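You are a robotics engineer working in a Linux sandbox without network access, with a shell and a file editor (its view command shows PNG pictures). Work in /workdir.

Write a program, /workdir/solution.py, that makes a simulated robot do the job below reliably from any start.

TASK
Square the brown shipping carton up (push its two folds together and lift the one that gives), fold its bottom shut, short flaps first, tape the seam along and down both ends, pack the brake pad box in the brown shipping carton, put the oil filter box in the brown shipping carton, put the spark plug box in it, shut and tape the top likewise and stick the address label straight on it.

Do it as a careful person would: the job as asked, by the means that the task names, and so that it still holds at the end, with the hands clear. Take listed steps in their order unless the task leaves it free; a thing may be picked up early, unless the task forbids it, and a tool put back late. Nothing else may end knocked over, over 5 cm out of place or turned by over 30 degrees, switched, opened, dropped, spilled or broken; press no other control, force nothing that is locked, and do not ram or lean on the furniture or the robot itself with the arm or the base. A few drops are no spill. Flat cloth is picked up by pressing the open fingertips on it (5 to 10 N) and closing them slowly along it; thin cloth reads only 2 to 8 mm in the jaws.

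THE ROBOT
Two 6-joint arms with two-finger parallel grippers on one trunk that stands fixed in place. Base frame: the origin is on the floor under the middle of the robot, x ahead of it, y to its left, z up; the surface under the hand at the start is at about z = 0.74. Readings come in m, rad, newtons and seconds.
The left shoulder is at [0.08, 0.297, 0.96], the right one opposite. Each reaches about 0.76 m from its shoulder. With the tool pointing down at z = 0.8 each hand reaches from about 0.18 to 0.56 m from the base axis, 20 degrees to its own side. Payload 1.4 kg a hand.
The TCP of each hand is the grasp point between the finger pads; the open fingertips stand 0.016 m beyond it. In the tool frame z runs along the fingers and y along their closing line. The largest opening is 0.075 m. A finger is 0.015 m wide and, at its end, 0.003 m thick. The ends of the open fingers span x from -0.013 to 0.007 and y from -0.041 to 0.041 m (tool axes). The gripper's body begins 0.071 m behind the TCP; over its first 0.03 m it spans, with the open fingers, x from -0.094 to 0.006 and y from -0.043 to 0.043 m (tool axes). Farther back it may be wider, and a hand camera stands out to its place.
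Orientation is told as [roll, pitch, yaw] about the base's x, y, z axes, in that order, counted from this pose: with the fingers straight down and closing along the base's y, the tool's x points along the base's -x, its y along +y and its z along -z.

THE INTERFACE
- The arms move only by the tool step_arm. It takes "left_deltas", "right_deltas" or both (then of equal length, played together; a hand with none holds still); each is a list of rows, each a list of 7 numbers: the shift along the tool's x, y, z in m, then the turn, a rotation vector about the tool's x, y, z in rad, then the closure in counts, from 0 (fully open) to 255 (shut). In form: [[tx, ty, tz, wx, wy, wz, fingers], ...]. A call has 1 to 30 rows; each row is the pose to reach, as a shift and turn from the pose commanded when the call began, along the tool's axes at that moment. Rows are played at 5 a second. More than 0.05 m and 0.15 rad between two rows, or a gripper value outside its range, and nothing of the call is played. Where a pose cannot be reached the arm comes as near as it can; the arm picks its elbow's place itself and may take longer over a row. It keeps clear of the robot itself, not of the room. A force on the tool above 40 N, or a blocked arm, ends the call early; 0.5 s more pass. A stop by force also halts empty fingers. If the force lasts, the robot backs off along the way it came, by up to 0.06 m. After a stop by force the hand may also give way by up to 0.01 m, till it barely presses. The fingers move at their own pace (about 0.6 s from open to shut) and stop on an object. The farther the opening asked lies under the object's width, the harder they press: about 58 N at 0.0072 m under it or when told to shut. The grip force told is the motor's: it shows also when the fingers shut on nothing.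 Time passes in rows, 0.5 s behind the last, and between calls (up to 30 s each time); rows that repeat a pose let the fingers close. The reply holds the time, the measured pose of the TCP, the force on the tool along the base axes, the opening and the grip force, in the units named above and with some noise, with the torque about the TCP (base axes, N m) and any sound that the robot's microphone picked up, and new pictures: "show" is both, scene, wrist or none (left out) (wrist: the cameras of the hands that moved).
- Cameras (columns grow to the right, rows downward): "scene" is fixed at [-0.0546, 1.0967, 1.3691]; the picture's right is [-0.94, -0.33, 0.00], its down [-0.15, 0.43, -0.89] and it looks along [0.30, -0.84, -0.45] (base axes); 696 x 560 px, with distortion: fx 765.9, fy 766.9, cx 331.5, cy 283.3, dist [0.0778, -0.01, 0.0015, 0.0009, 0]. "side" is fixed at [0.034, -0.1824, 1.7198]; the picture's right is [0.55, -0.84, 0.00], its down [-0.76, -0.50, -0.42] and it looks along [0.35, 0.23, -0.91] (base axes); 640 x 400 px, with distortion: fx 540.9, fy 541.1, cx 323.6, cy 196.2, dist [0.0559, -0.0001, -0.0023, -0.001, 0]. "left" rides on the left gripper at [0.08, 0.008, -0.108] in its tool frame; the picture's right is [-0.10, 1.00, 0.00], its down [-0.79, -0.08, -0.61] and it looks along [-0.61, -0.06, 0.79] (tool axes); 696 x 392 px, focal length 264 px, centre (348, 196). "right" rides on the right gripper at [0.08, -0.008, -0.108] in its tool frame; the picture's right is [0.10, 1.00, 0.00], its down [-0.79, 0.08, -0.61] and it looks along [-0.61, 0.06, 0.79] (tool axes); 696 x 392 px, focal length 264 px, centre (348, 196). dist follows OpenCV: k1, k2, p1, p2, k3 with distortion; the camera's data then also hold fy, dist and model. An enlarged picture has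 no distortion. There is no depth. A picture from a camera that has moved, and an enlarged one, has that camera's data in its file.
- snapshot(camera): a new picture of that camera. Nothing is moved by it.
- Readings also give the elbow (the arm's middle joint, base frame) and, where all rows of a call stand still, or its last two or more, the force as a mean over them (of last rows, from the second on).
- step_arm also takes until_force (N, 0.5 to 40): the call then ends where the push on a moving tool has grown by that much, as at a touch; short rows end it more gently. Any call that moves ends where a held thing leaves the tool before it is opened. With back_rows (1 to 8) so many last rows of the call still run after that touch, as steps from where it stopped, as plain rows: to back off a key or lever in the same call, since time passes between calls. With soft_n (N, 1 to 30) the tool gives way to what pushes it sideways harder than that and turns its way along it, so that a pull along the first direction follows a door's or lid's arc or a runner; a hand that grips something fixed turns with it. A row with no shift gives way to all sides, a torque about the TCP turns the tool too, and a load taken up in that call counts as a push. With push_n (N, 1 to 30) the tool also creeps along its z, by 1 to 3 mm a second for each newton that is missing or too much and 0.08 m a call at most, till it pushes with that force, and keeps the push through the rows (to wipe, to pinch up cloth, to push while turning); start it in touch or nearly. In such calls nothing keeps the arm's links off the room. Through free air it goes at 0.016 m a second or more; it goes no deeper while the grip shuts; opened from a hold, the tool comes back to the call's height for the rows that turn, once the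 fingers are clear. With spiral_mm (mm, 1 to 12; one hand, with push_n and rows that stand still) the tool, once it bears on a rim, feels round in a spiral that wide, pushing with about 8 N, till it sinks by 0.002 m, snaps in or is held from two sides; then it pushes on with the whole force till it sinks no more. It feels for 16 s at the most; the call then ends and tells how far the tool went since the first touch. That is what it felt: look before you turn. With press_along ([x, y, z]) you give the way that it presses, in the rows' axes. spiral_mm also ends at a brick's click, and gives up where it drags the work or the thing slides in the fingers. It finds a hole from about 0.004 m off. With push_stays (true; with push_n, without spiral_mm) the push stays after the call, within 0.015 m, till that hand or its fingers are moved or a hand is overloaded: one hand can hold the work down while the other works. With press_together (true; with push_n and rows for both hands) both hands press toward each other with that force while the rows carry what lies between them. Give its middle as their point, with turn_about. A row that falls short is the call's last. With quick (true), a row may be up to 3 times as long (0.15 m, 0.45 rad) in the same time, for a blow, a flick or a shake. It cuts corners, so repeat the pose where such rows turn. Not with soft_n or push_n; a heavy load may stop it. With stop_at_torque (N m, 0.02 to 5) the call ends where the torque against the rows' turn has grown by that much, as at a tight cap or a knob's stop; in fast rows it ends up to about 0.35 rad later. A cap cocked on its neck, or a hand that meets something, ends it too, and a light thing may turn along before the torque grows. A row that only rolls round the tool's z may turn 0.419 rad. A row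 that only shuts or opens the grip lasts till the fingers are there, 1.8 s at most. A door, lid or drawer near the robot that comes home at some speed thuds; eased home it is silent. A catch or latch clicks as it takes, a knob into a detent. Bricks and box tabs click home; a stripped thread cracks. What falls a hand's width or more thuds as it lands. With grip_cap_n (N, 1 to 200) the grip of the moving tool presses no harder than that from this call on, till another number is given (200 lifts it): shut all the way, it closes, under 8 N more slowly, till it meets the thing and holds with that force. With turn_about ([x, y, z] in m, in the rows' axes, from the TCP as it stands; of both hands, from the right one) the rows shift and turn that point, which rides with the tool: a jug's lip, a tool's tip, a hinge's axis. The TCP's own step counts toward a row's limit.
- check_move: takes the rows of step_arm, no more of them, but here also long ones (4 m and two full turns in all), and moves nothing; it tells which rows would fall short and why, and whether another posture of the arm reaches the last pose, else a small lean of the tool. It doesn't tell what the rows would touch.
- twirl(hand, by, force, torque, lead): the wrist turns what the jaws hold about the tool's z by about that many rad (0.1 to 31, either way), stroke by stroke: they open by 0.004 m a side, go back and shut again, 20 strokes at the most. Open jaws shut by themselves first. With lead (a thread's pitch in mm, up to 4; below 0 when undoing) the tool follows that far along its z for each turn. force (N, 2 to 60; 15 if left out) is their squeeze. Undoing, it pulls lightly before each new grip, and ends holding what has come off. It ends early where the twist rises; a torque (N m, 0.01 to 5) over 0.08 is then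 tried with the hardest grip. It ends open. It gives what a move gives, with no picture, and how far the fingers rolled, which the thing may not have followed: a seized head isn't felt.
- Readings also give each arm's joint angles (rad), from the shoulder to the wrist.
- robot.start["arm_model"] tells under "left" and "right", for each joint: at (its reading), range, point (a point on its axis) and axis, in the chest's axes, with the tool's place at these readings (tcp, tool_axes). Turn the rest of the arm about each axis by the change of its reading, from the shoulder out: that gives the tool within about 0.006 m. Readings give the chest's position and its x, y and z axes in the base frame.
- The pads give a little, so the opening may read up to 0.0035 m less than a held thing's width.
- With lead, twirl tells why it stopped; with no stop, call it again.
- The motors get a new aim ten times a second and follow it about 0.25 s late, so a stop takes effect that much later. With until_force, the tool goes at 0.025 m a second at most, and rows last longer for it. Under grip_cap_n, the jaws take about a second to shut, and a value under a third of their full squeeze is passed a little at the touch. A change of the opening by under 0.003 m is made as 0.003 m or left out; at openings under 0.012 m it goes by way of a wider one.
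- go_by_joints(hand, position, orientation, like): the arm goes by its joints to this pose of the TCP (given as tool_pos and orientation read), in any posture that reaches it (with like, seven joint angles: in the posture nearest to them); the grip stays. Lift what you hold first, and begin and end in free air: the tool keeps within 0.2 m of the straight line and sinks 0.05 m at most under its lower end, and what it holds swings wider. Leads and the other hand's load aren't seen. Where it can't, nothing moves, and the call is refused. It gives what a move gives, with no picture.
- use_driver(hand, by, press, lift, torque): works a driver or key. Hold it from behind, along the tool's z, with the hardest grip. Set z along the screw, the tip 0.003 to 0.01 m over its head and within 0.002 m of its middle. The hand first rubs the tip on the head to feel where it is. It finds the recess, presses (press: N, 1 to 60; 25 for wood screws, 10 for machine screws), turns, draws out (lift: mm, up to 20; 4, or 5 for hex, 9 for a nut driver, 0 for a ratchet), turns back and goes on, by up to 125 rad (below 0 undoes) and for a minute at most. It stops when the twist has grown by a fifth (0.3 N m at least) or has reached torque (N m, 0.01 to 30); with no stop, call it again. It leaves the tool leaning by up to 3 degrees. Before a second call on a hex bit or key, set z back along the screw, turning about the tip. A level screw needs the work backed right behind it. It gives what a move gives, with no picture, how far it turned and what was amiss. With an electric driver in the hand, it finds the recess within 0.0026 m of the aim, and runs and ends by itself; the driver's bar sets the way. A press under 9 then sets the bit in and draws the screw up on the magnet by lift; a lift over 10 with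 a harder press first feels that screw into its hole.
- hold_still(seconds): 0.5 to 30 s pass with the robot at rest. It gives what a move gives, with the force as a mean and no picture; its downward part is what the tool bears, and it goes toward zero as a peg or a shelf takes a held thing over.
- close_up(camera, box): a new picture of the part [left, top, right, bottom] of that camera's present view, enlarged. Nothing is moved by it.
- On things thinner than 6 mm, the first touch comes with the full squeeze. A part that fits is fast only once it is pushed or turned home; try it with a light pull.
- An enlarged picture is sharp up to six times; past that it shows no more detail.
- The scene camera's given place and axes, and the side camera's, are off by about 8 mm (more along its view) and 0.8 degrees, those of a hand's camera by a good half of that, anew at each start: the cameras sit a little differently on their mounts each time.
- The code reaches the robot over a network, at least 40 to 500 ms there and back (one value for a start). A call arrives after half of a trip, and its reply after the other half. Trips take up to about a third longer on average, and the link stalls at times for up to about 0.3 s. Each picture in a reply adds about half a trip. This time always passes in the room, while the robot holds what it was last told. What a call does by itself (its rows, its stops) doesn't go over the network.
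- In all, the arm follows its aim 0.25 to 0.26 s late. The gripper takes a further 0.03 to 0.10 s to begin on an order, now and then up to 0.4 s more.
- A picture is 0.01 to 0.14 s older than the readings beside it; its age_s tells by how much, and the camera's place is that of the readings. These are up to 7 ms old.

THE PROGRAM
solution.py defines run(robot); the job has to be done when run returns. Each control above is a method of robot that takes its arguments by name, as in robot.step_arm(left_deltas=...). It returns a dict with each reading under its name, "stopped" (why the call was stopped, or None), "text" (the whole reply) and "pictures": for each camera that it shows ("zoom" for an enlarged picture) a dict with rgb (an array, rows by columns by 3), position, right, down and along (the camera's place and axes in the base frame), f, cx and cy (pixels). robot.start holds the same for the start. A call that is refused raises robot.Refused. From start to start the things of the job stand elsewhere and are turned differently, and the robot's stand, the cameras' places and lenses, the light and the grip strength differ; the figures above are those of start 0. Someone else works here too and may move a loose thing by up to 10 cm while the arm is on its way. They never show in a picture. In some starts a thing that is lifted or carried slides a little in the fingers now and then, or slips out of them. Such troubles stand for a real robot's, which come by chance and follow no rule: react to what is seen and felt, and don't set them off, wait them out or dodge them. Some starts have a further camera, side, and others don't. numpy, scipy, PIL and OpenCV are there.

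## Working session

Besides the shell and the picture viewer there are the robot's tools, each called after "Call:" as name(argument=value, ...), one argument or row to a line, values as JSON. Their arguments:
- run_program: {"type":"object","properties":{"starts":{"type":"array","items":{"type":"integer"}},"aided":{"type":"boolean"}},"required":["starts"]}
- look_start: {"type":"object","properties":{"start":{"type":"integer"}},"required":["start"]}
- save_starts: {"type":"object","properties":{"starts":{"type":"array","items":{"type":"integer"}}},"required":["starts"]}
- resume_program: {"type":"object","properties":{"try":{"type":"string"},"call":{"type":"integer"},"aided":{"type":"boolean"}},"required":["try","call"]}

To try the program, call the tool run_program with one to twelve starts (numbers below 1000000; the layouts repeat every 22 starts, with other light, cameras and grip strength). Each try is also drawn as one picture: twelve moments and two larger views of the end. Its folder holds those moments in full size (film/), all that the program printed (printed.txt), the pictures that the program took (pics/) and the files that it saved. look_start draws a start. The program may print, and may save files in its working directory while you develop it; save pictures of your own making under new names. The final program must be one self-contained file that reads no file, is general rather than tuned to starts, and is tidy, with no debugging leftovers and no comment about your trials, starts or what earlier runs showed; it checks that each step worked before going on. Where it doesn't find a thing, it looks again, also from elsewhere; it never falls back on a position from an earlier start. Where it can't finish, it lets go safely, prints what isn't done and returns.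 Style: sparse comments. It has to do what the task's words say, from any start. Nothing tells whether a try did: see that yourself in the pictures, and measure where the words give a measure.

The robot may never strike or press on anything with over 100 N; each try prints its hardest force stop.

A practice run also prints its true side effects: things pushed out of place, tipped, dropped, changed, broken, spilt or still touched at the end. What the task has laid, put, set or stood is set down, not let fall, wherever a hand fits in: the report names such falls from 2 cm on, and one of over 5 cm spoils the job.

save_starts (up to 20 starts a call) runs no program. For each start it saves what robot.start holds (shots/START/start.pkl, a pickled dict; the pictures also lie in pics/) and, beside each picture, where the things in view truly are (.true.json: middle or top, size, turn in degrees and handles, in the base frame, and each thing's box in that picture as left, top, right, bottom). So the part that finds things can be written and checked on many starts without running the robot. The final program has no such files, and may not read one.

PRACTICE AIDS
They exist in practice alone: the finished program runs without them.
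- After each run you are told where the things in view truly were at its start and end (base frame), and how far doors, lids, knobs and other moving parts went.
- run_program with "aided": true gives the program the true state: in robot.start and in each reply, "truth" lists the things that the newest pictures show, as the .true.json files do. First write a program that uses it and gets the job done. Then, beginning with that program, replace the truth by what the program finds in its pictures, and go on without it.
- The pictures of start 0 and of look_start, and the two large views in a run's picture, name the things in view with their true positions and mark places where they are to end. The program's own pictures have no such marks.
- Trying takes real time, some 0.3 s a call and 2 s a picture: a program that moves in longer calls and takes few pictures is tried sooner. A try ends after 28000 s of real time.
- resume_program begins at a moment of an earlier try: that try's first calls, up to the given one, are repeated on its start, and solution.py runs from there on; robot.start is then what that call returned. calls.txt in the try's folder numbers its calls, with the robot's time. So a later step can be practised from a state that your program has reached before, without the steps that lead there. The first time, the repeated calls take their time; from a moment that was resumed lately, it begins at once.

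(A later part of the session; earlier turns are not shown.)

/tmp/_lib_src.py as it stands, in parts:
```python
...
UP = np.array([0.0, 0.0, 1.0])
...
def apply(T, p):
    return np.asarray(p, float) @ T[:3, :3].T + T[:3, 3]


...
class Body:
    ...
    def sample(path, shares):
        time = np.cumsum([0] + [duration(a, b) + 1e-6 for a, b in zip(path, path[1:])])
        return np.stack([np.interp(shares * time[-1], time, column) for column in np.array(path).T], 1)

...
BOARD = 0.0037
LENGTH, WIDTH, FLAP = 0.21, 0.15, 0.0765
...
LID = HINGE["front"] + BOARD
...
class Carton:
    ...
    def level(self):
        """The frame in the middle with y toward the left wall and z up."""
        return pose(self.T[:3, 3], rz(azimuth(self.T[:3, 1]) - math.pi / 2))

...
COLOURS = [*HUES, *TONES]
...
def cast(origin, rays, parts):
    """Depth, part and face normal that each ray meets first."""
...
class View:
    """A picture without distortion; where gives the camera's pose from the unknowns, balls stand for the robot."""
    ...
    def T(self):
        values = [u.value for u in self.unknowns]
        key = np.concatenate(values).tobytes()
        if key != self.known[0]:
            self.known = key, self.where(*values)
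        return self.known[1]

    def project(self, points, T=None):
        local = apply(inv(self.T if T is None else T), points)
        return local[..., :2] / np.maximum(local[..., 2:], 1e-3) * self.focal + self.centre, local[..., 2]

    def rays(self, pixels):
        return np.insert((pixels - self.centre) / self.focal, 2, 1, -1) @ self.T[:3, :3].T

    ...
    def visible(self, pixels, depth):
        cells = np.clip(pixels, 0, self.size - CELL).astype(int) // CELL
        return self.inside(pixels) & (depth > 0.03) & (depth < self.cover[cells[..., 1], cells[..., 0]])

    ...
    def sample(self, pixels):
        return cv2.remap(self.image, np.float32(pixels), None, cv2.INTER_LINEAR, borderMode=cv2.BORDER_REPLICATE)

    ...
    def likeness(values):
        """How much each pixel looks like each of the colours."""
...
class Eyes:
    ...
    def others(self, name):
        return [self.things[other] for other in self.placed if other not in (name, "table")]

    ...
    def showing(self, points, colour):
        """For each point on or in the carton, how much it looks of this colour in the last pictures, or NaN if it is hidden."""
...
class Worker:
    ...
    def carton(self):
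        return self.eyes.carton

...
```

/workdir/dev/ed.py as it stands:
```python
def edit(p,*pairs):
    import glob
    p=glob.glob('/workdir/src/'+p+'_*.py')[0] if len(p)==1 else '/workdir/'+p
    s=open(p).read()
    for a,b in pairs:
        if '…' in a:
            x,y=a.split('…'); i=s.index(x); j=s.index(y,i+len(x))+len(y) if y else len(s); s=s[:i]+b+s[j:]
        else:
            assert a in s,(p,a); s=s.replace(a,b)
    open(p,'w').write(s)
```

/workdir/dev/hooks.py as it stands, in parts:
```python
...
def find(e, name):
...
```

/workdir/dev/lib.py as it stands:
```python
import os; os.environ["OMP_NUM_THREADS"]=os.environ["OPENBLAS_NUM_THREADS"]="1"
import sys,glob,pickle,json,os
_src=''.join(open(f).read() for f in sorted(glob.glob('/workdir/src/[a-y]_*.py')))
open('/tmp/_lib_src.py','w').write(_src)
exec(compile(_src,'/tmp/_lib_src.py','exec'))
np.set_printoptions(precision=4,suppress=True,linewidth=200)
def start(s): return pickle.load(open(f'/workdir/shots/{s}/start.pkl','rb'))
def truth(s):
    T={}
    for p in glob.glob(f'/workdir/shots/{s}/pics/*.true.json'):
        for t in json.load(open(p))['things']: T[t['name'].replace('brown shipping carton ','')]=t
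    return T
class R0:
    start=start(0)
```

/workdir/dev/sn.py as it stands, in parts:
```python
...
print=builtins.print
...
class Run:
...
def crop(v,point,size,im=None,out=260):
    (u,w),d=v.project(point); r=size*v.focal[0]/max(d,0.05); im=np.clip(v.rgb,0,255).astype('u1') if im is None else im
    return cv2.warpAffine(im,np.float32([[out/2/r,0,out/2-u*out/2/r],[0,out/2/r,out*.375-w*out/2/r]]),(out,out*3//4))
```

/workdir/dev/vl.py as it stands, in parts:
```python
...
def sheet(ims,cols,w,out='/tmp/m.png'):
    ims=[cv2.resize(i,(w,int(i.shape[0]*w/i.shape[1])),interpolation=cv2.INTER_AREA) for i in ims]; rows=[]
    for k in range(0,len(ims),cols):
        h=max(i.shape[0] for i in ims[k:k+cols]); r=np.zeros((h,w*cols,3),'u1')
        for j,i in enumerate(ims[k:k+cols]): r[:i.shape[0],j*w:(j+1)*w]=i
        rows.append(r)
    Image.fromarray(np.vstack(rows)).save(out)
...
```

```bash
cd /workdir; cat src/c_motion.py
```

```text
# ---------------------------------------------------------------- moving the soft arms

GAIN = vec(80, 80, 80, 10, 10, 10)
BAND = np.radians([0.2, 1.15, 0.9, 0.7, 0.6, 0.55])
LEVER = vec(0.4, 0.4, 0.35, 0.25, 0.18, 0.1)
FLEX = 0.06
OPEN, SHUT = 0.075, 0.0


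class Failed(Exception):
    pass


class Moved(Failed):
    pass


class Arm:
    """One arm's readings and aim; commands lead the aim by the joints' friction and by their give under load."""

    def __init__(self, side):
        self.side = side
        self.lead, self.trim, self.strain, self.flaws = np.zeros(6), np.zeros(6), np.zeros(6), USUAL_FLAWS
        self.push, self.opening, self.known = np.zeros(3), OPEN, False
        self.let_go()

    def let_go(self):
        self.load, self.carried, self.weight, self.weight_at, self.push_at = None, np.zeros((0, 4)), 0.0, TIP, TIP

    def read(self, reply):
        side = self.side
        R = Rotation.from_euler("xyz", reply[side + "_orientation"]).as_matrix() @ DOWN_POSE
        self.told, self.joints = pose(reply[side + "_tool_pos"], R), np.delete(reply[side + "_joint angles"], 2)
        self.force, self.width = vec(*reply[side + "_wrist_force"]), reply[side + "_grip_width"]
        self.locate()

    def locate(self):
        self.pose = true_tool(self.side, self.joints - FLEX * self.strain, self.flaws)
        self.q = solve(self.side, self.pose)[0]

    def rest_at(self, command):
        self.command, self.aim, self.aim_q = command, self.pose, self.q
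        self.lead, self.trim, self.push = np.zeros(6), np.zeros(6), np.zeros(3)

    def command_for(self, T, push):
        q = solve(self.side, T)[0]
        self.lead = np.clip(self.lead + (q - self.aim_q) / 0.004, -1, 1)
        self.aim, self.aim_q = T, q
        R, lift = T[:3, :3], self.weight * UP
        wrench = np.r_[push + lift, np.cross(R @ self.push_at, push) + np.cross(R @ self.weight_at, lift)]
        self.strain = jacobian(self.side, q).T @ wrench / GAIN
        base, offsets = flawed(self.side, q, self.flaws)
        q = solve(self.side, inv(base) @ T)[0] - offsets + self.lead * BAND + self.trim + (1 + FLEX) * self.strain
        return tool(self.side, np.clip(q, np.maximum(LOW, (-9, -9, 0.35, -9, -9, -9)) + 0.02, HIGH - 0.02))

    def miss(self, along=None):
        if along is not None:
            return abs((self.tip - apply(self.aim, TIP)) @ along)
        distance, angle = gap(self.aim, self.pose)
        return max(distance, angle / 8)

    def correct(self, tolerance):
        error, offset = self.aim_q - self.q, self.lead * BAND + self.trim
        way = np.sign(error)
        driven = (offset + error) * way > 0.3 * BAND
        wanted = np.where(driven, offset + error + 0.05 * way * BAND, 0.7 * way * BAND)
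        offset = np.where(np.abs(error) * LEVER > tolerance, wanted, offset)
        self.lead = np.clip(offset / BAND, -1, 1)
        self.trim = np.clip(offset - self.lead * BAND, -0.06, 0.06)

    def busy(self):
        return self.push.any() or self.load

    def balls(self, width=None):
        return np.vstack([hand_balls(max(self.width, self.opening) if width is None else width), self.carried])

    @property
    def tip(self):
        return apply(self.pose, TIP)


class Body:
    def __init__(self, robot):
        self.robot = robot
        self.arm = {side: Arm(side) for side in SIDES}
        self.left, self.right = self.arm["left"], self.arm["right"]
        self.boxes, self.heard = dict(FIXED), []
        for arm in self.arm.values():
            arm.read(robot.start)
            arm.rest_at(arm.told)

    def call(self, name, **args):
        reply = getattr(self.robot, name)(**args)
        self.heard += [sound for line in re.findall(r"heard: (.*)", reply["text"]) for sound in line.split(", ")]
        if "left_tool_pos" in reply:
            for arm in self.arm.values():
                arm.read(reply)
        return reply

    def home(self, side):
        """Makes the arm's commanded pose known by sending it, by its joints, to where it is; returns that pose."""
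        arm = self.arm[side]
        T = arm.told
        angles = Rotation.from_matrix(T[:3, :3] @ DOWN_POSE).as_euler("xyz")
        try:
            self.call("go_by_joints", hand=side, position=T[:3, 3].tolist(), orientation=angles.tolist(),
                      like=np.insert(arm.joints, 2, 0).tolist())
            arm.known = True
        except self.robot.Refused:
            arm.known = False
        return T

    def room(self, side, ignore=(), width=None, other=None, alone=False, extra=()):
        """A function that gives the arm's distance to each obstacle for rows of joint angles."""
        boxes = [box for name, box in self.boxes.items() if not name.startswith(tuple(ignore))] + list(extra)
        mate = self.arm[OTHER[side]]
        others, other_radii = arm_balls(mate.side, mate.aim_q if other is None else other, mate.balls(), whole=True)
        carried = self.arm[side].balls(width)

        def distances(Q):
            points, radii = arm_balls(side, Q, carried)
            out = [(box_distance(points, box) - radii).min(1) for box in boxes]
            return np.stack(out if alone else out + [ball_distance(points, radii, others, other_radii)], 1)
        return distances

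    def merit(self, side, poses, ignore=(), width=None, alone=True, extra=()):
        """How well poses suit the arm: 1 with ample room and reach, below 0 where they are impossible."""
        solved = [solve(side, T) for T in poses]
        slack = min(s for _, s in solved) / 0.35
        if slack < 0:
            return slack - 1
        return min(1.0, slack, self.room(side, ignore, width, alone=alone, extra=extra)(np.array([q for q, _ in solved])).min() / 0.025)

    def best(self, side, options, poses_of, also=lambda option: 1, **room):
        """The earliest of the options whose poses suit the arm about best."""
        merits = [min(self.merit(side, poses_of(option), **room), also(option)) - 0.002 * k for k, option in enumerate(options)]
        k = int(np.argmax(merits))
        return options[k], merits[k]

    def play(self, rows, hold, pushes=None, **args):
        """Plays aims row by row; returns False if a touch that was asked for ended them."""
        commands = {}
        for side, aims in rows.items():
            arm = self.arm[side]
            start, arm.push = arm.push, (pushes or {}).get(side, arm.push)
            commands[side] = [arm.command] + [arm.command_for(T, start + (arm.push - start) * (k + 1) / len(aims))
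                                              for k, T in enumerate(aims)]
        fine = {side: [] for side in rows}
        for k in range(len(next(iter(rows.values())))):
            gaps = np.array([gap(c[k], c[k + 1]) for c in commands.values()])
            n = max(1, math.ceil((gaps / (0.049, 0.147)).max()))
            for side, c in commands.items():
                fine[side] += [blend(c[k], c[k + 1], (i + 1) / n) for i in range(n)]
        fine = {side: c + c[-1:] * hold for side, c in fine.items()}
        excuses = 4
        while any(fine.values()):
            done = min(30, *map(len, fine.values()))
            for side, c in fine.items():
                arm = self.arm[side]
                closure = round(255 * (1 - arm.opening / OPEN))
                args[side + "_deltas"] = [[*D[:3, 3].tolist(), *rotvec(D[:3, :3]).tolist(), closure] for D in inv(arm.command) @ c[:done]]
                arm.command = c[done - 1]
            reply = self.call("step_arm", **args)
            why = reply["stopped"] or next((line for line in reply["text"].splitlines() if "out of reach" in line), None)
            if why is None:
                fine = {side: c[done:] for side, c in fine.items()}
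                continue
            for side in rows:
                self.arm[side].command = self.arm[side].told if reply["stopped"] else self.home(side)
            # Open fingers that come off a surface count as having lost it; then, as after a short row, the other rows still apply.
            harmless = not reply["stopped"] or ("left the tool" in why and not any(self.arm[side].load for side in rows if side + " hand" in why))
            excuses -= 1
            if not harmless or excuses < 0:
                for side in rows:
                    self.arm[side].rest_at(self.arm[side].command)
                if "until_force" in args and "as much as was asked" in why:
                    return False
                raise Failed(why)
            row = int(re.search(r"row (\d+)", why)[1]) - bool(reply["stopped"])
            fine = {side: [blend(self.arm[side].command, T, t) for T in c[row:row + 1] for t in (0.25, 0.5, 0.75)] + c[row:] for side, c in fine.items()}
        return True

    def move(self, left=None, right=None, speed=0.12, spin=0.6, hold=0, grip=None, push=None, rows=1, **args):
        """Straight moves through poses, for one hand or for both in step."""
        paths = {side: p if isinstance(p, list) else [p] for side, p in zip(SIDES, (left, right)) if p is not None}
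        for side in [*(grip or {}), *(push or {})]:
            paths.setdefault(side, [self.arm[side].aim])
            self.arm[side].opening = (grip or {}).get(side, self.arm[side].opening)
        aims = {side: [self.arm[side].aim] for side in paths}
        for k in range(max(len(p) for p in paths.values())):
            legs = {side: (aims[side][-1], p[min(k, len(p) - 1)]) for side, p in paths.items()}
            n = max(rows, math.ceil(5 * (np.array([gap(*leg) for leg in legs.values()]) / (speed, spin)).max() - 1e-6))
            for side, leg in legs.items():
                aims[side] += [blend(*leg, (i + 1) / n) for i in range(n)]
        return self.play({side: a[1:] for side, a in aims.items()}, hold, push, **args)

    def touch(self, side, way, force=7):
        """Moves by at most the way until the hand meets something; tells whether it did."""
        return not self.move(**{side: shifted(self.arm[side].aim, way)}, speed=0.025, hold=1, until_force=force)

    def grip(self, side, opening, force=200):
        self.move(grip={side: opening}, hold=4, grip_cap_n=force)
        return self.arm[side].width

    def settle(self, *sides, tolerance=0.003, along=None, tries=3):
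        """Works off what the joints' friction has left between the aim and the hand."""
        for _ in range(tries):
            off = [self.arm[side] for side in sides if self.arm[side].miss(along) > tolerance]
            if not off:
                return
            for arm in off:
                arm.correct(tolerance / 3)
            self.move(**{arm.side: arm.aim for arm in off}, hold=1)

    def go(self, left=None, right=None, grip=None, ignore=(), settle=True):
        """Takes one hand or both through free air to their poses; fingers shut before the way and open after it."""
        goals = {side: solve(side, T)[0] for side, T in zip(SIDES, (left, right)) if T is not None}
        shutting, opening = ({side: width for side, width in (grip or {}).items() if sign * (width - self.arm[side].opening) > 0} for sign in (-1, 1))
        for side in goals:
            if not self.arm[side].known:
                self.arm[side].rest_at(self.home(side))
        if shutting:
            self.move(grip=shutting, hold=2)
        for part in self.plan(goals, ignore):
            self.follow(part, ignore)
        if opening:
            self.move(grip=opening, hold=2)
        if settle:
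            self.settle(*goals)

    def withdraw(self, side):
        """Eases the hand off whatever it is near, step by step along the way that gains the most room."""
        arm = self.arm[side]
        arm.rest_at(self.home(side))
        room, path = self.room(side), [arm.aim]
        for _ in range(5):
            options = [shifted(path[-1], 0.012 * unit(way)) for way in (*itertools.product((0, -1, 1), (0, -1, 1), (0, 1)), -arm.aim[:3, 2])]
            Q, slack = map(np.array, zip(*(solve(side, T) for T in options)))
            rise = [T[2, 3] for T in options]
            path.append(options[np.argmax(np.minimum(room(Q), 0.03).sum(1) + 0.3 * np.array(rise) + 0.1 * np.minimum(slack, 0.1))])
        self.move(**{side: path}, speed=0.04)

    def rest(self, *sides):
        self.go(**{side: REST[side] for side in sides or SIDES}, settle=False)

    def plan(self, goals, ignore):
        """Paths to play one after the other; an arm that is in the way draws back first."""
        parts = self.paths(goals, ignore)
        for side in () if parts else sorted((s for s in SIDES if not self.arm[s].push.any()), key=goals.__contains__):
            for part in self.paths({side: solve(side, REST[side])[0]}, ignore):
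                yield part
            parts = self.paths(goals, ignore)
            if parts:
                break
        if not parts:
            raise Failed("no free path for the arms")
        yield from parts

    def paths(self, goals, ignore):
        for order in itertools.permutations(goals):
            paths, other = {}, None
            for side in order:
                paths[side] = free_path(side, self.arm[side].aim_q, goals[side], self.room(side, ignore, other=other))
                other = goals[side]
            if all(paths.values()):
                if len(paths) == 2:
                    balls = [arm_balls(s, self.sample(paths[s], np.linspace(0, 1, 30)), self.arm[s].balls(), whole=True) for s in SIDES]
                    apart = ball_distance(*balls[0], *balls[1])
                    if apart.min() > min(0.04, apart[0], apart[-1]) - 0.003:
                        return [paths]
                return [{side: paths[side]} for side in order]
        return []

    @staticmethod
    def sample(path, shares):
        time = np.cumsum([0] + [duration(a, b) + 1e-6 for a, b in zip(path, path[1:])])
        return np.stack([np.interp(shares * time[-1], time, column) for column in np.array(path).T], 1)

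    def follow(self, paths, ignore):
        """Plays joint paths, the slower the nearer they pass by something."""
        shares, rows = np.linspace(0, 1, 41), np.zeros(40)
        for side, path in paths.items():
            Q = self.sample(path, shares)
            pace = np.clip(ndimage.minimum_filter1d(self.room(side, ignore, alone=True)(Q).min(1), 5)[1:] / 0.06, 0.3, 1)
            steps = np.array([gap(A, B) for A, B in itertools.pairwise(links(side, Q)[-1])])
            rows = np.maximum(rows, (steps / (0.044, 0.13)).max(1) / pace + 1e-6)
            self.arm[side].trim = np.zeros(6)
        at = np.interp(np.linspace(0, rows.sum(), math.ceil(rows.sum()) + 1)[1:], np.r_[0, rows.cumsum()], shares)
        return self.play({side: list(links(side, self.sample(path, at))[-1]) for side, path in paths.items()},
                         1, {side: np.zeros(3) for side in paths})
```

```bash
cd /workdir; cat dev/sn.py; grep -n "COLOURS\|TONES\|def likeness" -A0 src/e_vision.py; sed -n '/^COLOURS/,/^def /p' src/e_vision.py | head -30; sed -n '/def likeness/,/def /p' src/e_vision.py; sed -n '40,140p' src/h_move.py
```

```text
from vl import *
import lib
exec(open('/workdir/dev/hooks.py').read(), vars(lib))
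from lib import *
print=builtins.print
for n in ('view','snap','find','gun_in_hand'): setattr(Eyes,n,getattr(lib,'_'+n))
class Run:
    def __init__(self,name):
        self.dir=glob.glob(f'/workdir/runs/{name}')[0]; self.shots,self.snaps=pickle.load(open(self.dir+'/snaps.pkl','rb'))
        self.files=sorted(glob.glob(self.dir+'/pics/*.png'),key=lambda f:int(os.path.basename(f).split('_')[0])); self.files=self.files[-sum(s['index'] is not None for s in self.shots):]
    def job(self,k):
        job=Job(R0); e=job.eyes; S=self.snaps[k]; e.restore(S['eyes']); e.views=[]
        for i in S['shots']:
            s=self.shots[i]; assert s['cam'] in self.files[s['index']]
            for side,a in e.body.arm.items(): d=s['arms'][side]; a.joints,a.told,a.strain,a.width,a.flaws=d['q'],d['pose'],d['strain'],d['width'],e.flaws[side].value; a.locate(); a.rest_at(a.told); a.opening=a.width
            v=e.view(s['cam'],{**s['pic'],'rgb':np.array(Image.open(self.files[s['index']]).convert('RGB'))}); v.balance(e.tints[s['cam']]); v.cam=s['cam']; e.views.append(v)
        e.note(); job.S=S; return job
def crop(v,point,size,im=None,out=260):
    (u,w),d=v.project(point); r=size*v.focal[0]/max(d,0.05); im=np.clip(v.rgb,0,255).astype('u1') if im is None else im
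    return cv2.warpAffine(im,np.float32([[out/2/r,0,out/2-u*out/2/r],[0,out/2/r,out*.375-w*out/2/r]]),(out,out*3//4))
10:TONES = {"white": ("grey", 1), "dark": ("grey", -1)}
11:COLOURS = [*HUES, *TONES]
--
24:        self.colour = COLOURS.index(colour)
--
162:    def likeness(values):
COLOURS = [*HUES, *TONES]
CELL = 4


class Prism:
    def __init__(self, outline, low, high, colour):
        a = np.asarray(outline, float)
        b = np.roll(a, -1, 0)
        out = np.array([unit((d[1], -d[0])) for d in b - a])
        self.normals = np.vstack([np.c_[out, np.zeros(len(a))], UP, -UP])
        self.offsets = np.r_[(out * a).sum(1), high, -low]
        at = lambda p, z: np.c_[p, np.full(len(p), z)]
        self.edges = np.concatenate([np.stack(e, 1) for e in ((at(a, low), at(b, low)), (at(a, high), at(b, high)), (at(a, low), at(a, high)))])
        self.colour = COLOURS.index(colour)


def block(half, colour, middle=(0, 0, 0)):
    def likeness(values):
        """How much each pixel looks like each of the colours."""
        blur = 0.035 + 0.03 * np.clip(-values[..., 2] - 0.5, 0, 2)
        odds = []
        for middle, spread in HUES.values():
            off, way, long = values[..., :2] - np.float32(middle), np.float32(unit(spread)), np.linalg.norm(spread)
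            wide = blur + 0.25 * long
            square = (off @ way) ** 2 / (long ** 2 + blur ** 2) + (off @ np.float32([way[1], -way[0]])) ** 2 / wide ** 2
            odds.append((1 + square / 6) ** -4)
        odds = np.stack(odds, -1)
        odds /= odds.sum(-1, keepdims=True) + 1e-3
        light = np.clip(2 * values[..., 2:] + 2.2, 0, 1)
        odds[..., :1] *= np.clip(2 * values[..., 2:] + 3.2, 0.2, 1)
        return np.concatenate([odds, odds[..., -1:] * light, odds[..., -1:] * (1 - light)], -1)

    def outline(self, parts, step):
        R = ry(-rad(pitch)) @ rx(-SIGN[side] * rad(lean)) @ DOWN_POSE
        return tip_at(vec(0, SIGN[side] * (LENGTH / 2 + BOARD + 0.003 + off), 0), R)

    def best_pinch(self, side, frames, ignore=()):
        return self.body.best(side, self.PINCHES, lambda o: [F @ self.pinching(side, *o, 0.01) for F in frames],
                              ignore=("carton", *ignore), width=0)

    def carry(self, L, legs, force=6.5):
        """Pinches the carton's end walls along the y of a frame and leads that along the legs; tells whether it held."""
        body = self.body
        chosen = {side: self.best_pinch(side, [L, *itertools.chain(*legs)]) for side in SIDES}
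        print(chosen)  # dev
        if min(merit for _, merit in chosen.values()) < 0:
            raise Failed("the hands cannot reach the carton's ends")
        extra = 0.0

        def hands(frames, off=0.0):
            return {side: [F @ self.pinching(side, *chosen[side][0], off + extra) for F in frames] for side in SIDES}

        def squeeze(F):
            return {side: -SIGN[side] * force * F[:3, 1] for side in SIDES}

        def give(F):
            return sum(SIGN[side] * (arm.tip - apply(arm.aim, TIP)) @ F[:3, 1] for side, arm in body.arm.items()) / 2
        self.approach("carton", **{side: T[0] for side, T in hands([L], 0.025).items()}, grip=FISTS)
        body.move(**hands([L], -0.002), speed=0.04)
        body.move(**hands([L]), push=squeeze(L), rows=3, hold=1)
        self.check('pinched')
        extra, F = give(L), L
        body.move(**hands([L]))
        for leg in legs:
            if give(F) < -0.011:
                break
            F = leg[-1]
            body.move(**hands(leg), push=squeeze(F), speed=0.05 if leg is legs[-1] else 0.08, spin=0.5, hold=1)
            self.check(f'carried {give(F):.3f}')
        held = give(F) > -0.011
        body.move(**hands([F], 0.002), push=SLACK, rows=3)
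        body.move(**hands([F], 0.03), speed=0.08)
        self.check('released')
        return held

    def turn(self, spot):
        """Turns the carton's near side up; what the wrists cannot turn of that is done by tipping it on its far edge."""
        L = self.carton.level()
        depth, height = L[2, 3] - TABLE, HEIGHTS[(self.carton.turns() + 1) % 4] + 0.001
        goal = spot @ pose(height * UP, ry(math.pi / 2))
        pinch = pose(self.carton.balance() - (0.015, 0, 0))

        def legs(most):
            def frame(angle, lift):
                edge = blend(L @ pose((height, 0, -depth)), spot @ pose((-depth, 0, 0)), min(1.0, angle / most))
                return edge @ pose(ry(angle) @ vec(-height, 0, depth) + lift * UP, ry(min(angle, most))) @ pose(ry(max(0, angle - most)) @ pinch[:3, 3])
            air = [frame(a, 0.014) for a in np.linspace(0, most, 9)]
            return [air[:3], air[3:6], air[6:], [frame(a, -0.002) for a in np.linspace(most, math.pi / 2, 4)]]

        def merit(most):
            return min(self.best_pinch(side, [L @ pinch, *itertools.chain(*legs(most))])[1] for side in SIDES)
        least = math.atan2(height, depth) + rad(12)
        most = max(np.arange(math.pi / 2, least, -0.08), key=lambda most: min(0.4, merit(most)) + 0.5 * most)
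        print('turn by', deg(most), merit(most))  # dev
        if self.carry(L @ pinch, legs(most)):
            self.carton.T = goal @ inv(L) @ self.carton.T
            self.eyes.note()

    def place(self, spot):
        L = self.carton.level()
        pinch = pose(self.carton.balance() + 0.012 * UP)
        goals = [blend(L, pose((*spot[:2, 3], L[2, 3]), spot[:3, :3]), share) for share in (1, 0.7, 0.5)]
        goal, _ = choose(goals, lambda G: (self.best_pinch(side, [blend(L, G, t) @ pinch for t in (0, 0.5, 1)])[1] for side in SIDES), 0.25)
        air = [shifted(blend(L, goal, t) @ pinch, 0.014 * UP) for t in np.linspace(0, 1, 5)]
        if self.carry(L @ pinch, [air[:3], air[3:], [shifted(goal @ pinch, -0.002 * UP)]]):
            self.carton.T = goal @ inv(L) @ self.carton.T
            self.eyes.note()

    def slide_flat(self, target):
        """Drags the flat carton under both hands' fingertips until its floor frame is the target."""
        body, B = self.body, self.carton.floor()
        tips, pulls = {}, {}
        for side, spot in (("left", vec(0, 0.06, 0.011)), ("right", vec(0, -0.17, 0.011))):
            ends = apply(B, spot), apply(target, spot)
            options = [down(yaw, pitch) for pitch in (0.2, 0.5, 0) for yaw in (0, 0.4, -0.4)]
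            R, _ = body.best(side, options, lambda R: [tip_at(p + 0.03 * UP, R) for p in ends], ignore=("carton",), width=0)
            tips[side], pulls[side] = tip_at(ends[0], R), ends[1] - ends[0]
        self.approach("carton", *(shifted(tips[side], 0.025 * UP) for side in SIDES), grip=FISTS)
        for side in SIDES:
            body.touch(side, -0.04 * UP)
        rest = {side: body.arm[side].aim for side in SIDES}
        body.move(push={side: -3 * UP + 2.5 * unit(pulls[side]) for side in SIDES})
        body.move(*(shifted(rest[side], pulls[side]) for side in SIDES), speed=0.08, hold=1)
        body.settle(*SIDES, tolerance=0.005, along=unit(sum(pulls.values())), tries=2)
        body.move(*(shifted(body.arm[side].aim, 0.05 * UP) for side in SIDES), push=SLACK)
        self.carton.T = target @ inv(B) @ self.carton.T
        self.eyes.note()
```

```bash
cd /workdir/dev; cat > t1.py <<'E'
from sn import *
R=Run('052_start9')
for k in (30,31,32,33):
    job=R.job(k); e=job.eyes; e.find('carton'); L=e.carton.level()
    print('snap',k,job.S['n'],e.share, np.degrees(e.things['carton'].value[5:]).round())
    xs=np.arange(-0.05,0.051,0.01)
    rows=[(y,LID+0.0005) for y in np.arange(-0.09,0.091,0.045)]+[(s*(LENGTH/2+BOARD+0.0005),LID-d) for s in (-1,1) for d in (0.012,0.02,0.03,0.04,0.05,0.06)]
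    for y,z in rows:
        print(f'{y:6.3f} {z:6.3f}',' '.join('  .' if np.isnan(v) else f'{v*10:3.0f}' for v in e.showing(apply(L,[(x,y,z) for x in xs]),'tape')))
E
python3 t1.py; sed -n 1,12p ../src/e_vision.py
```

```text
snap 30 367 0.8178137651821862 [ 1.  1.  0. -0. 89. 91. 92. 90.]
-0.090  0.055   0   0   0   9   9   9   9   8   0   0   0
-0.045  0.055   0   0   0   7   8   8   8   8   0   0   0
 0.000  0.055   0   0   0   4   5   5   5   5   0   0   0
 0.045  0.055   0   0   0   3   3   4   4   3   0   0   0
 0.090  0.055   0   0   0   1   2   2   3   1   0   0   0
-0.109  0.042   0   0   0   3   8   6   9   8   1   0   0
-0.109  0.034   1   1   1   7   8   6   8   6   1   0   1
-0.109  0.024   1   1   1   8   8   7   6   6   1   1   1
-0.109  0.014   1   1   1   8   8   8   5   6   1   1   1
-0.109  0.004   1   1   1   9   8   8   7   5   1   1   1
-0.109 -0.006   1   1   1   4   6   6   6   4   1   1   1
 0.109  0.042   0   0   0   .   0   0   0   0   0   0   0
 0.109  0.034   0   0   0   .   0   0   0   0   0   0   0
 0.109  0.024   0   0   0   7   0   0   0   0   0   0   0
 0.109  0.014   0   0   0   .   0   0   0   0   0   0   0
 0.109  0.004   0   0   0   0   0   0   0   0   0   0   0
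 0.109 -0.006   0   0   0   0   0   0   0   0   0   0   0
snap 31 376 0.8185483870967742 [ 1.  1.  0. -0. 89. 90. 92. 90.]
-0.090  0.055   0   0   0   9   9   9   9   8   0   0   0
-0.045  0.055   0   0   0   7   8   8   8   7   0   0   0
 0.000  0.055   0   0   0   4   5   5   5   5   0   0   0
 0.045  0.055   0   0   0   3   3   4   4   3   0   0   0
 0.090  0.055   0   0   0   1   2   2   3   1   0   0   0
-0.109  0.042   0   0   0   4   7   8   9   9   1   0   0
-0.109  0.034   1   1   1   7   7   7   8   6   1   1   1
-0.109  0.024   1   1   1   7   8   8   8   6   1   1   1
-0.109  0.014   1   1   1   8   8   8   7   5   1   1   1
-0.109  0.004   1   1   1   8   7   8   6   7   1   1   1
-0.109 -0.006   1   1   1   4   6   4   5   6   1   1   1
 0.109  0.042   0   0   0   .   0   0   0   0   0   0   0
 0.109  0.034   0   0   0   .   0   0   0   0   0   0   0
 0.109  0.024   0   0   0   7   0   0   0   0   0   0   0
 0.109  0.014   0   0   0   .   0   0   0   0   0   0   0
 0.109  0.004   0   0   0   0   0   0   0   0   0   0   0
 0.109 -0.006   0   0   0   0   0   0   0   0   0   0   0
snap 32 383 0.7591743119266054 [ 1.  1.  0.  0. 89. 88. 92. 90.]
-0.090  0.055   .   0   0   9   9   9   9   7   0   0   0
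-0.045  0.055   .   .   .   .   .   .   3   2   0   0   0
 0.000  0.055   0   0   0   1   1   2   2   2   0   0   0
 0.045  0.055   0   0   0   0   0   3   3   3   0   0   0
 0.090  0.055   .   .   .   .   7   5   5   6   0   0   0
-0.109  0.042   1   1   1   2   2   1   2   1   0   1   0
-0.109  0.034   1   1   1   2   2   1   2   1   1   1   1
-0.109  0.024   1   1   1   2   2   2   2   1   1   1   1
-0.109  0.014   1   1   1   3   2   2   2   1   1   1   1
-0.109  0.004   1   1   1   3   2   2   2   1   1   1   1
-0.109 -0.006   1   1   1   2   2   2   2   1   1   1   1
 0.109  0.042   .   .   .   6   7   7   7   7   0   0   0
 0.109  0.034   .   .   .   7   8   8   8   7   0   0   0
 0.109  0.024   .   .   0   7   8   8   9   7   0   0   0
 0.109  0.014   .   .   0   9   9   7   4   2   0   0   0
 0.109  0.004   .   .   0   0   0   0   0   0   0   0   0
 0.109 -0.006   .   0   0   0   0   0   0   0   0   0   0
snap 33 392 0.5041050903119869 [  1.   1.   0.   0.  90.  90. 126. 125.]
-0.090  0.055   0   0   0   2   9   9   9   9   0   0   0
-0.045  0.055   0   0   0   2   7   7   7   8   0   0   0
 0.000  0.055   0   0   0   1   4   4   4   4   0   0   0
 0.045  0.055   0   0   0   1   2   2   2   1   0   0   0
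 0.090  0.055   0   0   0   1   3   2   1   6   0   0   0
-0.109  0.042   0   0   0   1   .   .   7   8   4   0   .
-0.109  0.034   .   .   .   .   .   .   .   2   2   1   .
-0.109  0.024   1   .   .   .   .   .   .   3   1   1   .
-0.109  0.014   0   1   .   .   .   .   .   .   2   1   .
-0.109  0.004   1   0   .   .   .   .   .   .   1   1   .
-0.109 -0.006   1   0   1   .   .   .   .   .   .   1   .
 0.109  0.042   0   0   0   5   7   7   0   0   0   0   0
 0.109  0.034   0   0   0   8   8   7   8   0   0   0   0
 0.109  0.024   0   0   1   9   8   8   8   0   0   0   0
 0.109  0.014   0   0   1   2   1   1   1   0   0   0   0
 0.109  0.004   0   0   0   1   0   0   0   0   0   0   0
 0.109 -0.006   0   0   0   0   0   0   0   0   0   0   0


# ---------------------------------------------------------------- fitting models to pictures

# Colours are log ratios of red and blue to green, and log brightness. Hues count from the table's: middle, and spread by shade.
TABLE_TINT = vec(0.08, -0.22, 5.0)
HUES = {"table": ((0, 0), (0.01, -0.04)), "card": ((0.165, -0.15), (0.03, -0.06)), "tape": ((0.33, -0.56), (0.04, -0.13)),
        "red": ((0.8, 0.08), (0.3, -0.05)), "blue": ((-0.27, 0.66), (0.09, -0.17)), "yellow": ((0.13, -0.9), (0.03, -0.3)),
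        "floor": ((0.29, -0.3), (0.04, -0.07)), "grey": ((-0.055, 0.175), (0.035, -0.07))}
TONES = {"white": ("grey", 1), "dark": ("grey", -1)}
COLOURS = [*HUES, *TONES]
CELL = 4
```

```bash
cd /workdir/dev; cat > /tmp/e.py <<'E'
import sys; sys.path.insert(0,'/workdir/dev')
from ed import edit
edit('g',('    def showing(self, points, colour):…','''    def colours(self, points):
        """What each of the last pictures shows at these points, or NaN where they are hidden."""
        parts, out = [part for thing in self.others(None) for part in thing.parts()], []
        for view in self.views:
            pixels, depth = view.project(np.reshape(points, (-1, 3)))
            shown = view.visible(pixels, depth) & (cast(view.T[:3, 3], view.rays(pixels), parts)[0] > depth - 0.004)
            out.append(np.where(shown[:, None], view.sample(pixels[None])[0], np.nan).reshape(np.shape(points)))
        return np.ma.masked_invalid(out)

    def showing(self, points, colour):
        """How much each point looks of this colour, in the mean of the pictures that show it."""
        colours = self.colours(points)
        return np.ma.array(View.likeness(colours.filled(0))[..., COLOURS.index(colour)], mask=colours.mask[..., 0]).mean(0)
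'''))
E
python3 /tmp/e.py; cat vl.py | head -20; cat lib.py 2>/dev/null | head -5; cat > t1.py <<'E'
from sn import *
R=Run('052_start9')
for k in (27,28,30,32,33):
    job=R.job(k); e=job.eyes; e.find('carton'); L=e.carton.level()
    print('snap',k,job.S['n'],e.share, np.degrees(e.things['carton'].value[5:]).round(), [v.cam for v in e.views])
    rows=[(y,LID+0.0005) for y in np.arange(-0.09,0.091,0.045)]+[(s*(LENGTH/2+BOARD+0.0005),LID-d) for s in (-1,1) for d in (0.015,0.025)]
    P=apply(L,[[(x,y,z) for x in (-0.008,0,0.008,-0.05,-0.042,0.042,0.05)] for y,z in rows])
    b=e.colours(P)[...,1]
    print((100*(np.ma.median(b[...,3:],-1)-np.ma.median(b[...,:3],-1))).round().astype(int))
E
python3 t1.py
```

```text
from lib import *
import dv
from PIL import Image
def cam_pose(p): 
    R=Rotation.from_matrix(np.column_stack([p['right'],p['down'],p['along']])).as_matrix(); return pose(p['position'],R)
def draw(view,things,reach=4,scale=1):
    im=cv2.resize(np.clip(view.rgb,0,255).astype('u1'),None,fx=scale,fy=scale); parts=[p for t in things for p in t.parts()]
    part,points,normal,pix,conf=view.match(parts,reach); at=view.project(points)[0]
    P=lambda p:tuple(np.round((p+0.5)*scale-0.5).astype(int).tolist())
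    for a,b,c in zip(at,pix,conf):
        if c>0: cv2.line(im,P(a),P(b),(255,255,0),1)
        cv2.circle(im,P(a),1,(0,255,0) if c>0 and np.linalg.norm(a-b)<2 else (255,0,255),-1)
    return im
def sheet(ims,cols,w,out='/tmp/m.png'):
    ims=[cv2.resize(i,(w,int(i.shape[0]*w/i.shape[1])),interpolation=cv2.INTER_AREA) for i in ims]; rows=[]
    for k in range(0,len(ims),cols):
        h=max(i.shape[0] for i in ims[k:k+cols]); r=np.zeros((h,w*cols,3),'u1')
        for j,i in enumerate(ims[k:k+cols]): r[:i.shape[0],j*w:(j+1)*w]=i
        rows.append(r)
    Image.fromarray(np.vstack(rows)).save(out)
import os; os.environ["OMP_NUM_THREADS"]=os.environ["OPENBLAS_NUM_THREADS"]="1"
import sys,glob,pickle,json,os
_src=''.join(open(f).read() for f in sorted(glob.glob('/workdir/src/[a-y]_*.py')))
open('/tmp/_lib_src.py','w').write(_src)
exec(compile(_src,'/tmp/_lib_src.py','exec'))
snap 27 309 0.8028503562945368 [ 2.  1.  0. -0. 51. 51. 91. 90.] ['scene', 'right', 'left', 'side']
[[-- -- -- -- -- -- -- -- --]
 [-- -- -- -- -- -- -- -- --]
 [-- -- -- -- -- -- -- -- --]
 [-15 -- -- -- -- 2 1 -- --]]
snap 28 320 0.726643598615917 [ 2.  1.  0. -0. 92. 90. 90. 90.] ['scene', 'right', 'left', 'side']
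[[0 0 0 -- -- -- -- -- --]
 [-- -- -- -- -- -- -- -- --]
 [67 -- 0 0 1 -- -- 0 -1]
 [-- -- -- -- -- -- -- -- --]]
snap 30 367 0.8178137651821862 [ 1.  1.  0. -0. 89. 91. 92. 90.] ['scene', 'right', 'left', 'side']
[[36 30 22 11 2 -- -- -2 -2]
 [-- -- -- -- -- -- -- -- --]
 [-- -- -- -- -- -- -- -- --]
 [49 52 46 37 30 26 22 -- --]]
snap 32 383 0.7591743119266054 [ 1.  1.  0.  0. 89. 88. 92. 90.] ['scene', 'right', 'left', 'side']
[[37 29 17 4 -6 -- -- -- --]
 [45 -- -- -- -- 2 2 -- --]
 [-- 17 21 25 30 -- -- 55 54]
 [36 -- -- -- -- 23 21 -- --]]
snap 33 392 0.5041050903119869 [  1.   1.   0.   0.  90.  90. 126. 125.] ['scene', 'right', 'left', 'side']
[[35 29 21 8 -2 -- -- -8 -6]
 [-- -- -- -- -- -- -- -- --]
 [-- -- -- -- -- -- -- 34 39]
 [40 36 31 25 29 -- -- -- --]]
```

```bash
cd /workdir/dev; cat > t1.py <<'E'
from sn import *
R=Run('052_start9')
for k in (28,32):
    job=R.job(k); e=job.eyes; e.find('carton'); L=e.carton.level()
    rows=[(y,LID+0.0005) for y in np.arange(-0.09,0.091,0.045)]+[(s*(LENGTH/2+BOARD+0.0005),LID-d) for s in (-1,1) for d in (0.015,0.025)]
    P=apply(L,[[(x,y,z) for x in (-0.008,0,0.008,-0.05,-0.042,0.042,0.05)] for y,z in rows])
    for c in (0,2):
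        b=e.colours(P)[...,c]
        print((100*(np.ma.median(b[...,3:],-1)-np.ma.median(b[...,:3],-1))).round().astype(int))
sheet([crop(v,L[:3,3]+0.04*UP,0.2,out=400) for v in e.views],4,400)
E
python3 t1.py
```

```text
[[0 -1 -1 -- -- -- -- -- --]
 [-- -- -- -- -- -- -- -- --]
 [-35 -- 0 0 0 -- -- 1 0]
 [-- -- -- -- -- -- -- -- --]]
[[-1 4 14 -- -- -- -- -- --]
 [-- -- -- -- -- -- -- -- --]
 [85 -- -1 13 39 -- -- -8 -9]
 [-- -- -- -- -- -- -- -- --]]
[[-20 -18 -15 -10 -4 -- -- -- --]
 [-21 -- -- -- -- -8 -11 -- --]
 [-- -14 -14 -16 -17 -- -- -22 -20]
 [-20 -- -- -- -- -17 -17 -- --]]
[[26 21 9 -4 -8 -- -- -- --]
 [29 -- -- -- -- -10 -8 -- --]
 [-- 10 11 16 23 -- -- 40 32]
 [25 -- -- -- -- 8 12 -- --]]
```

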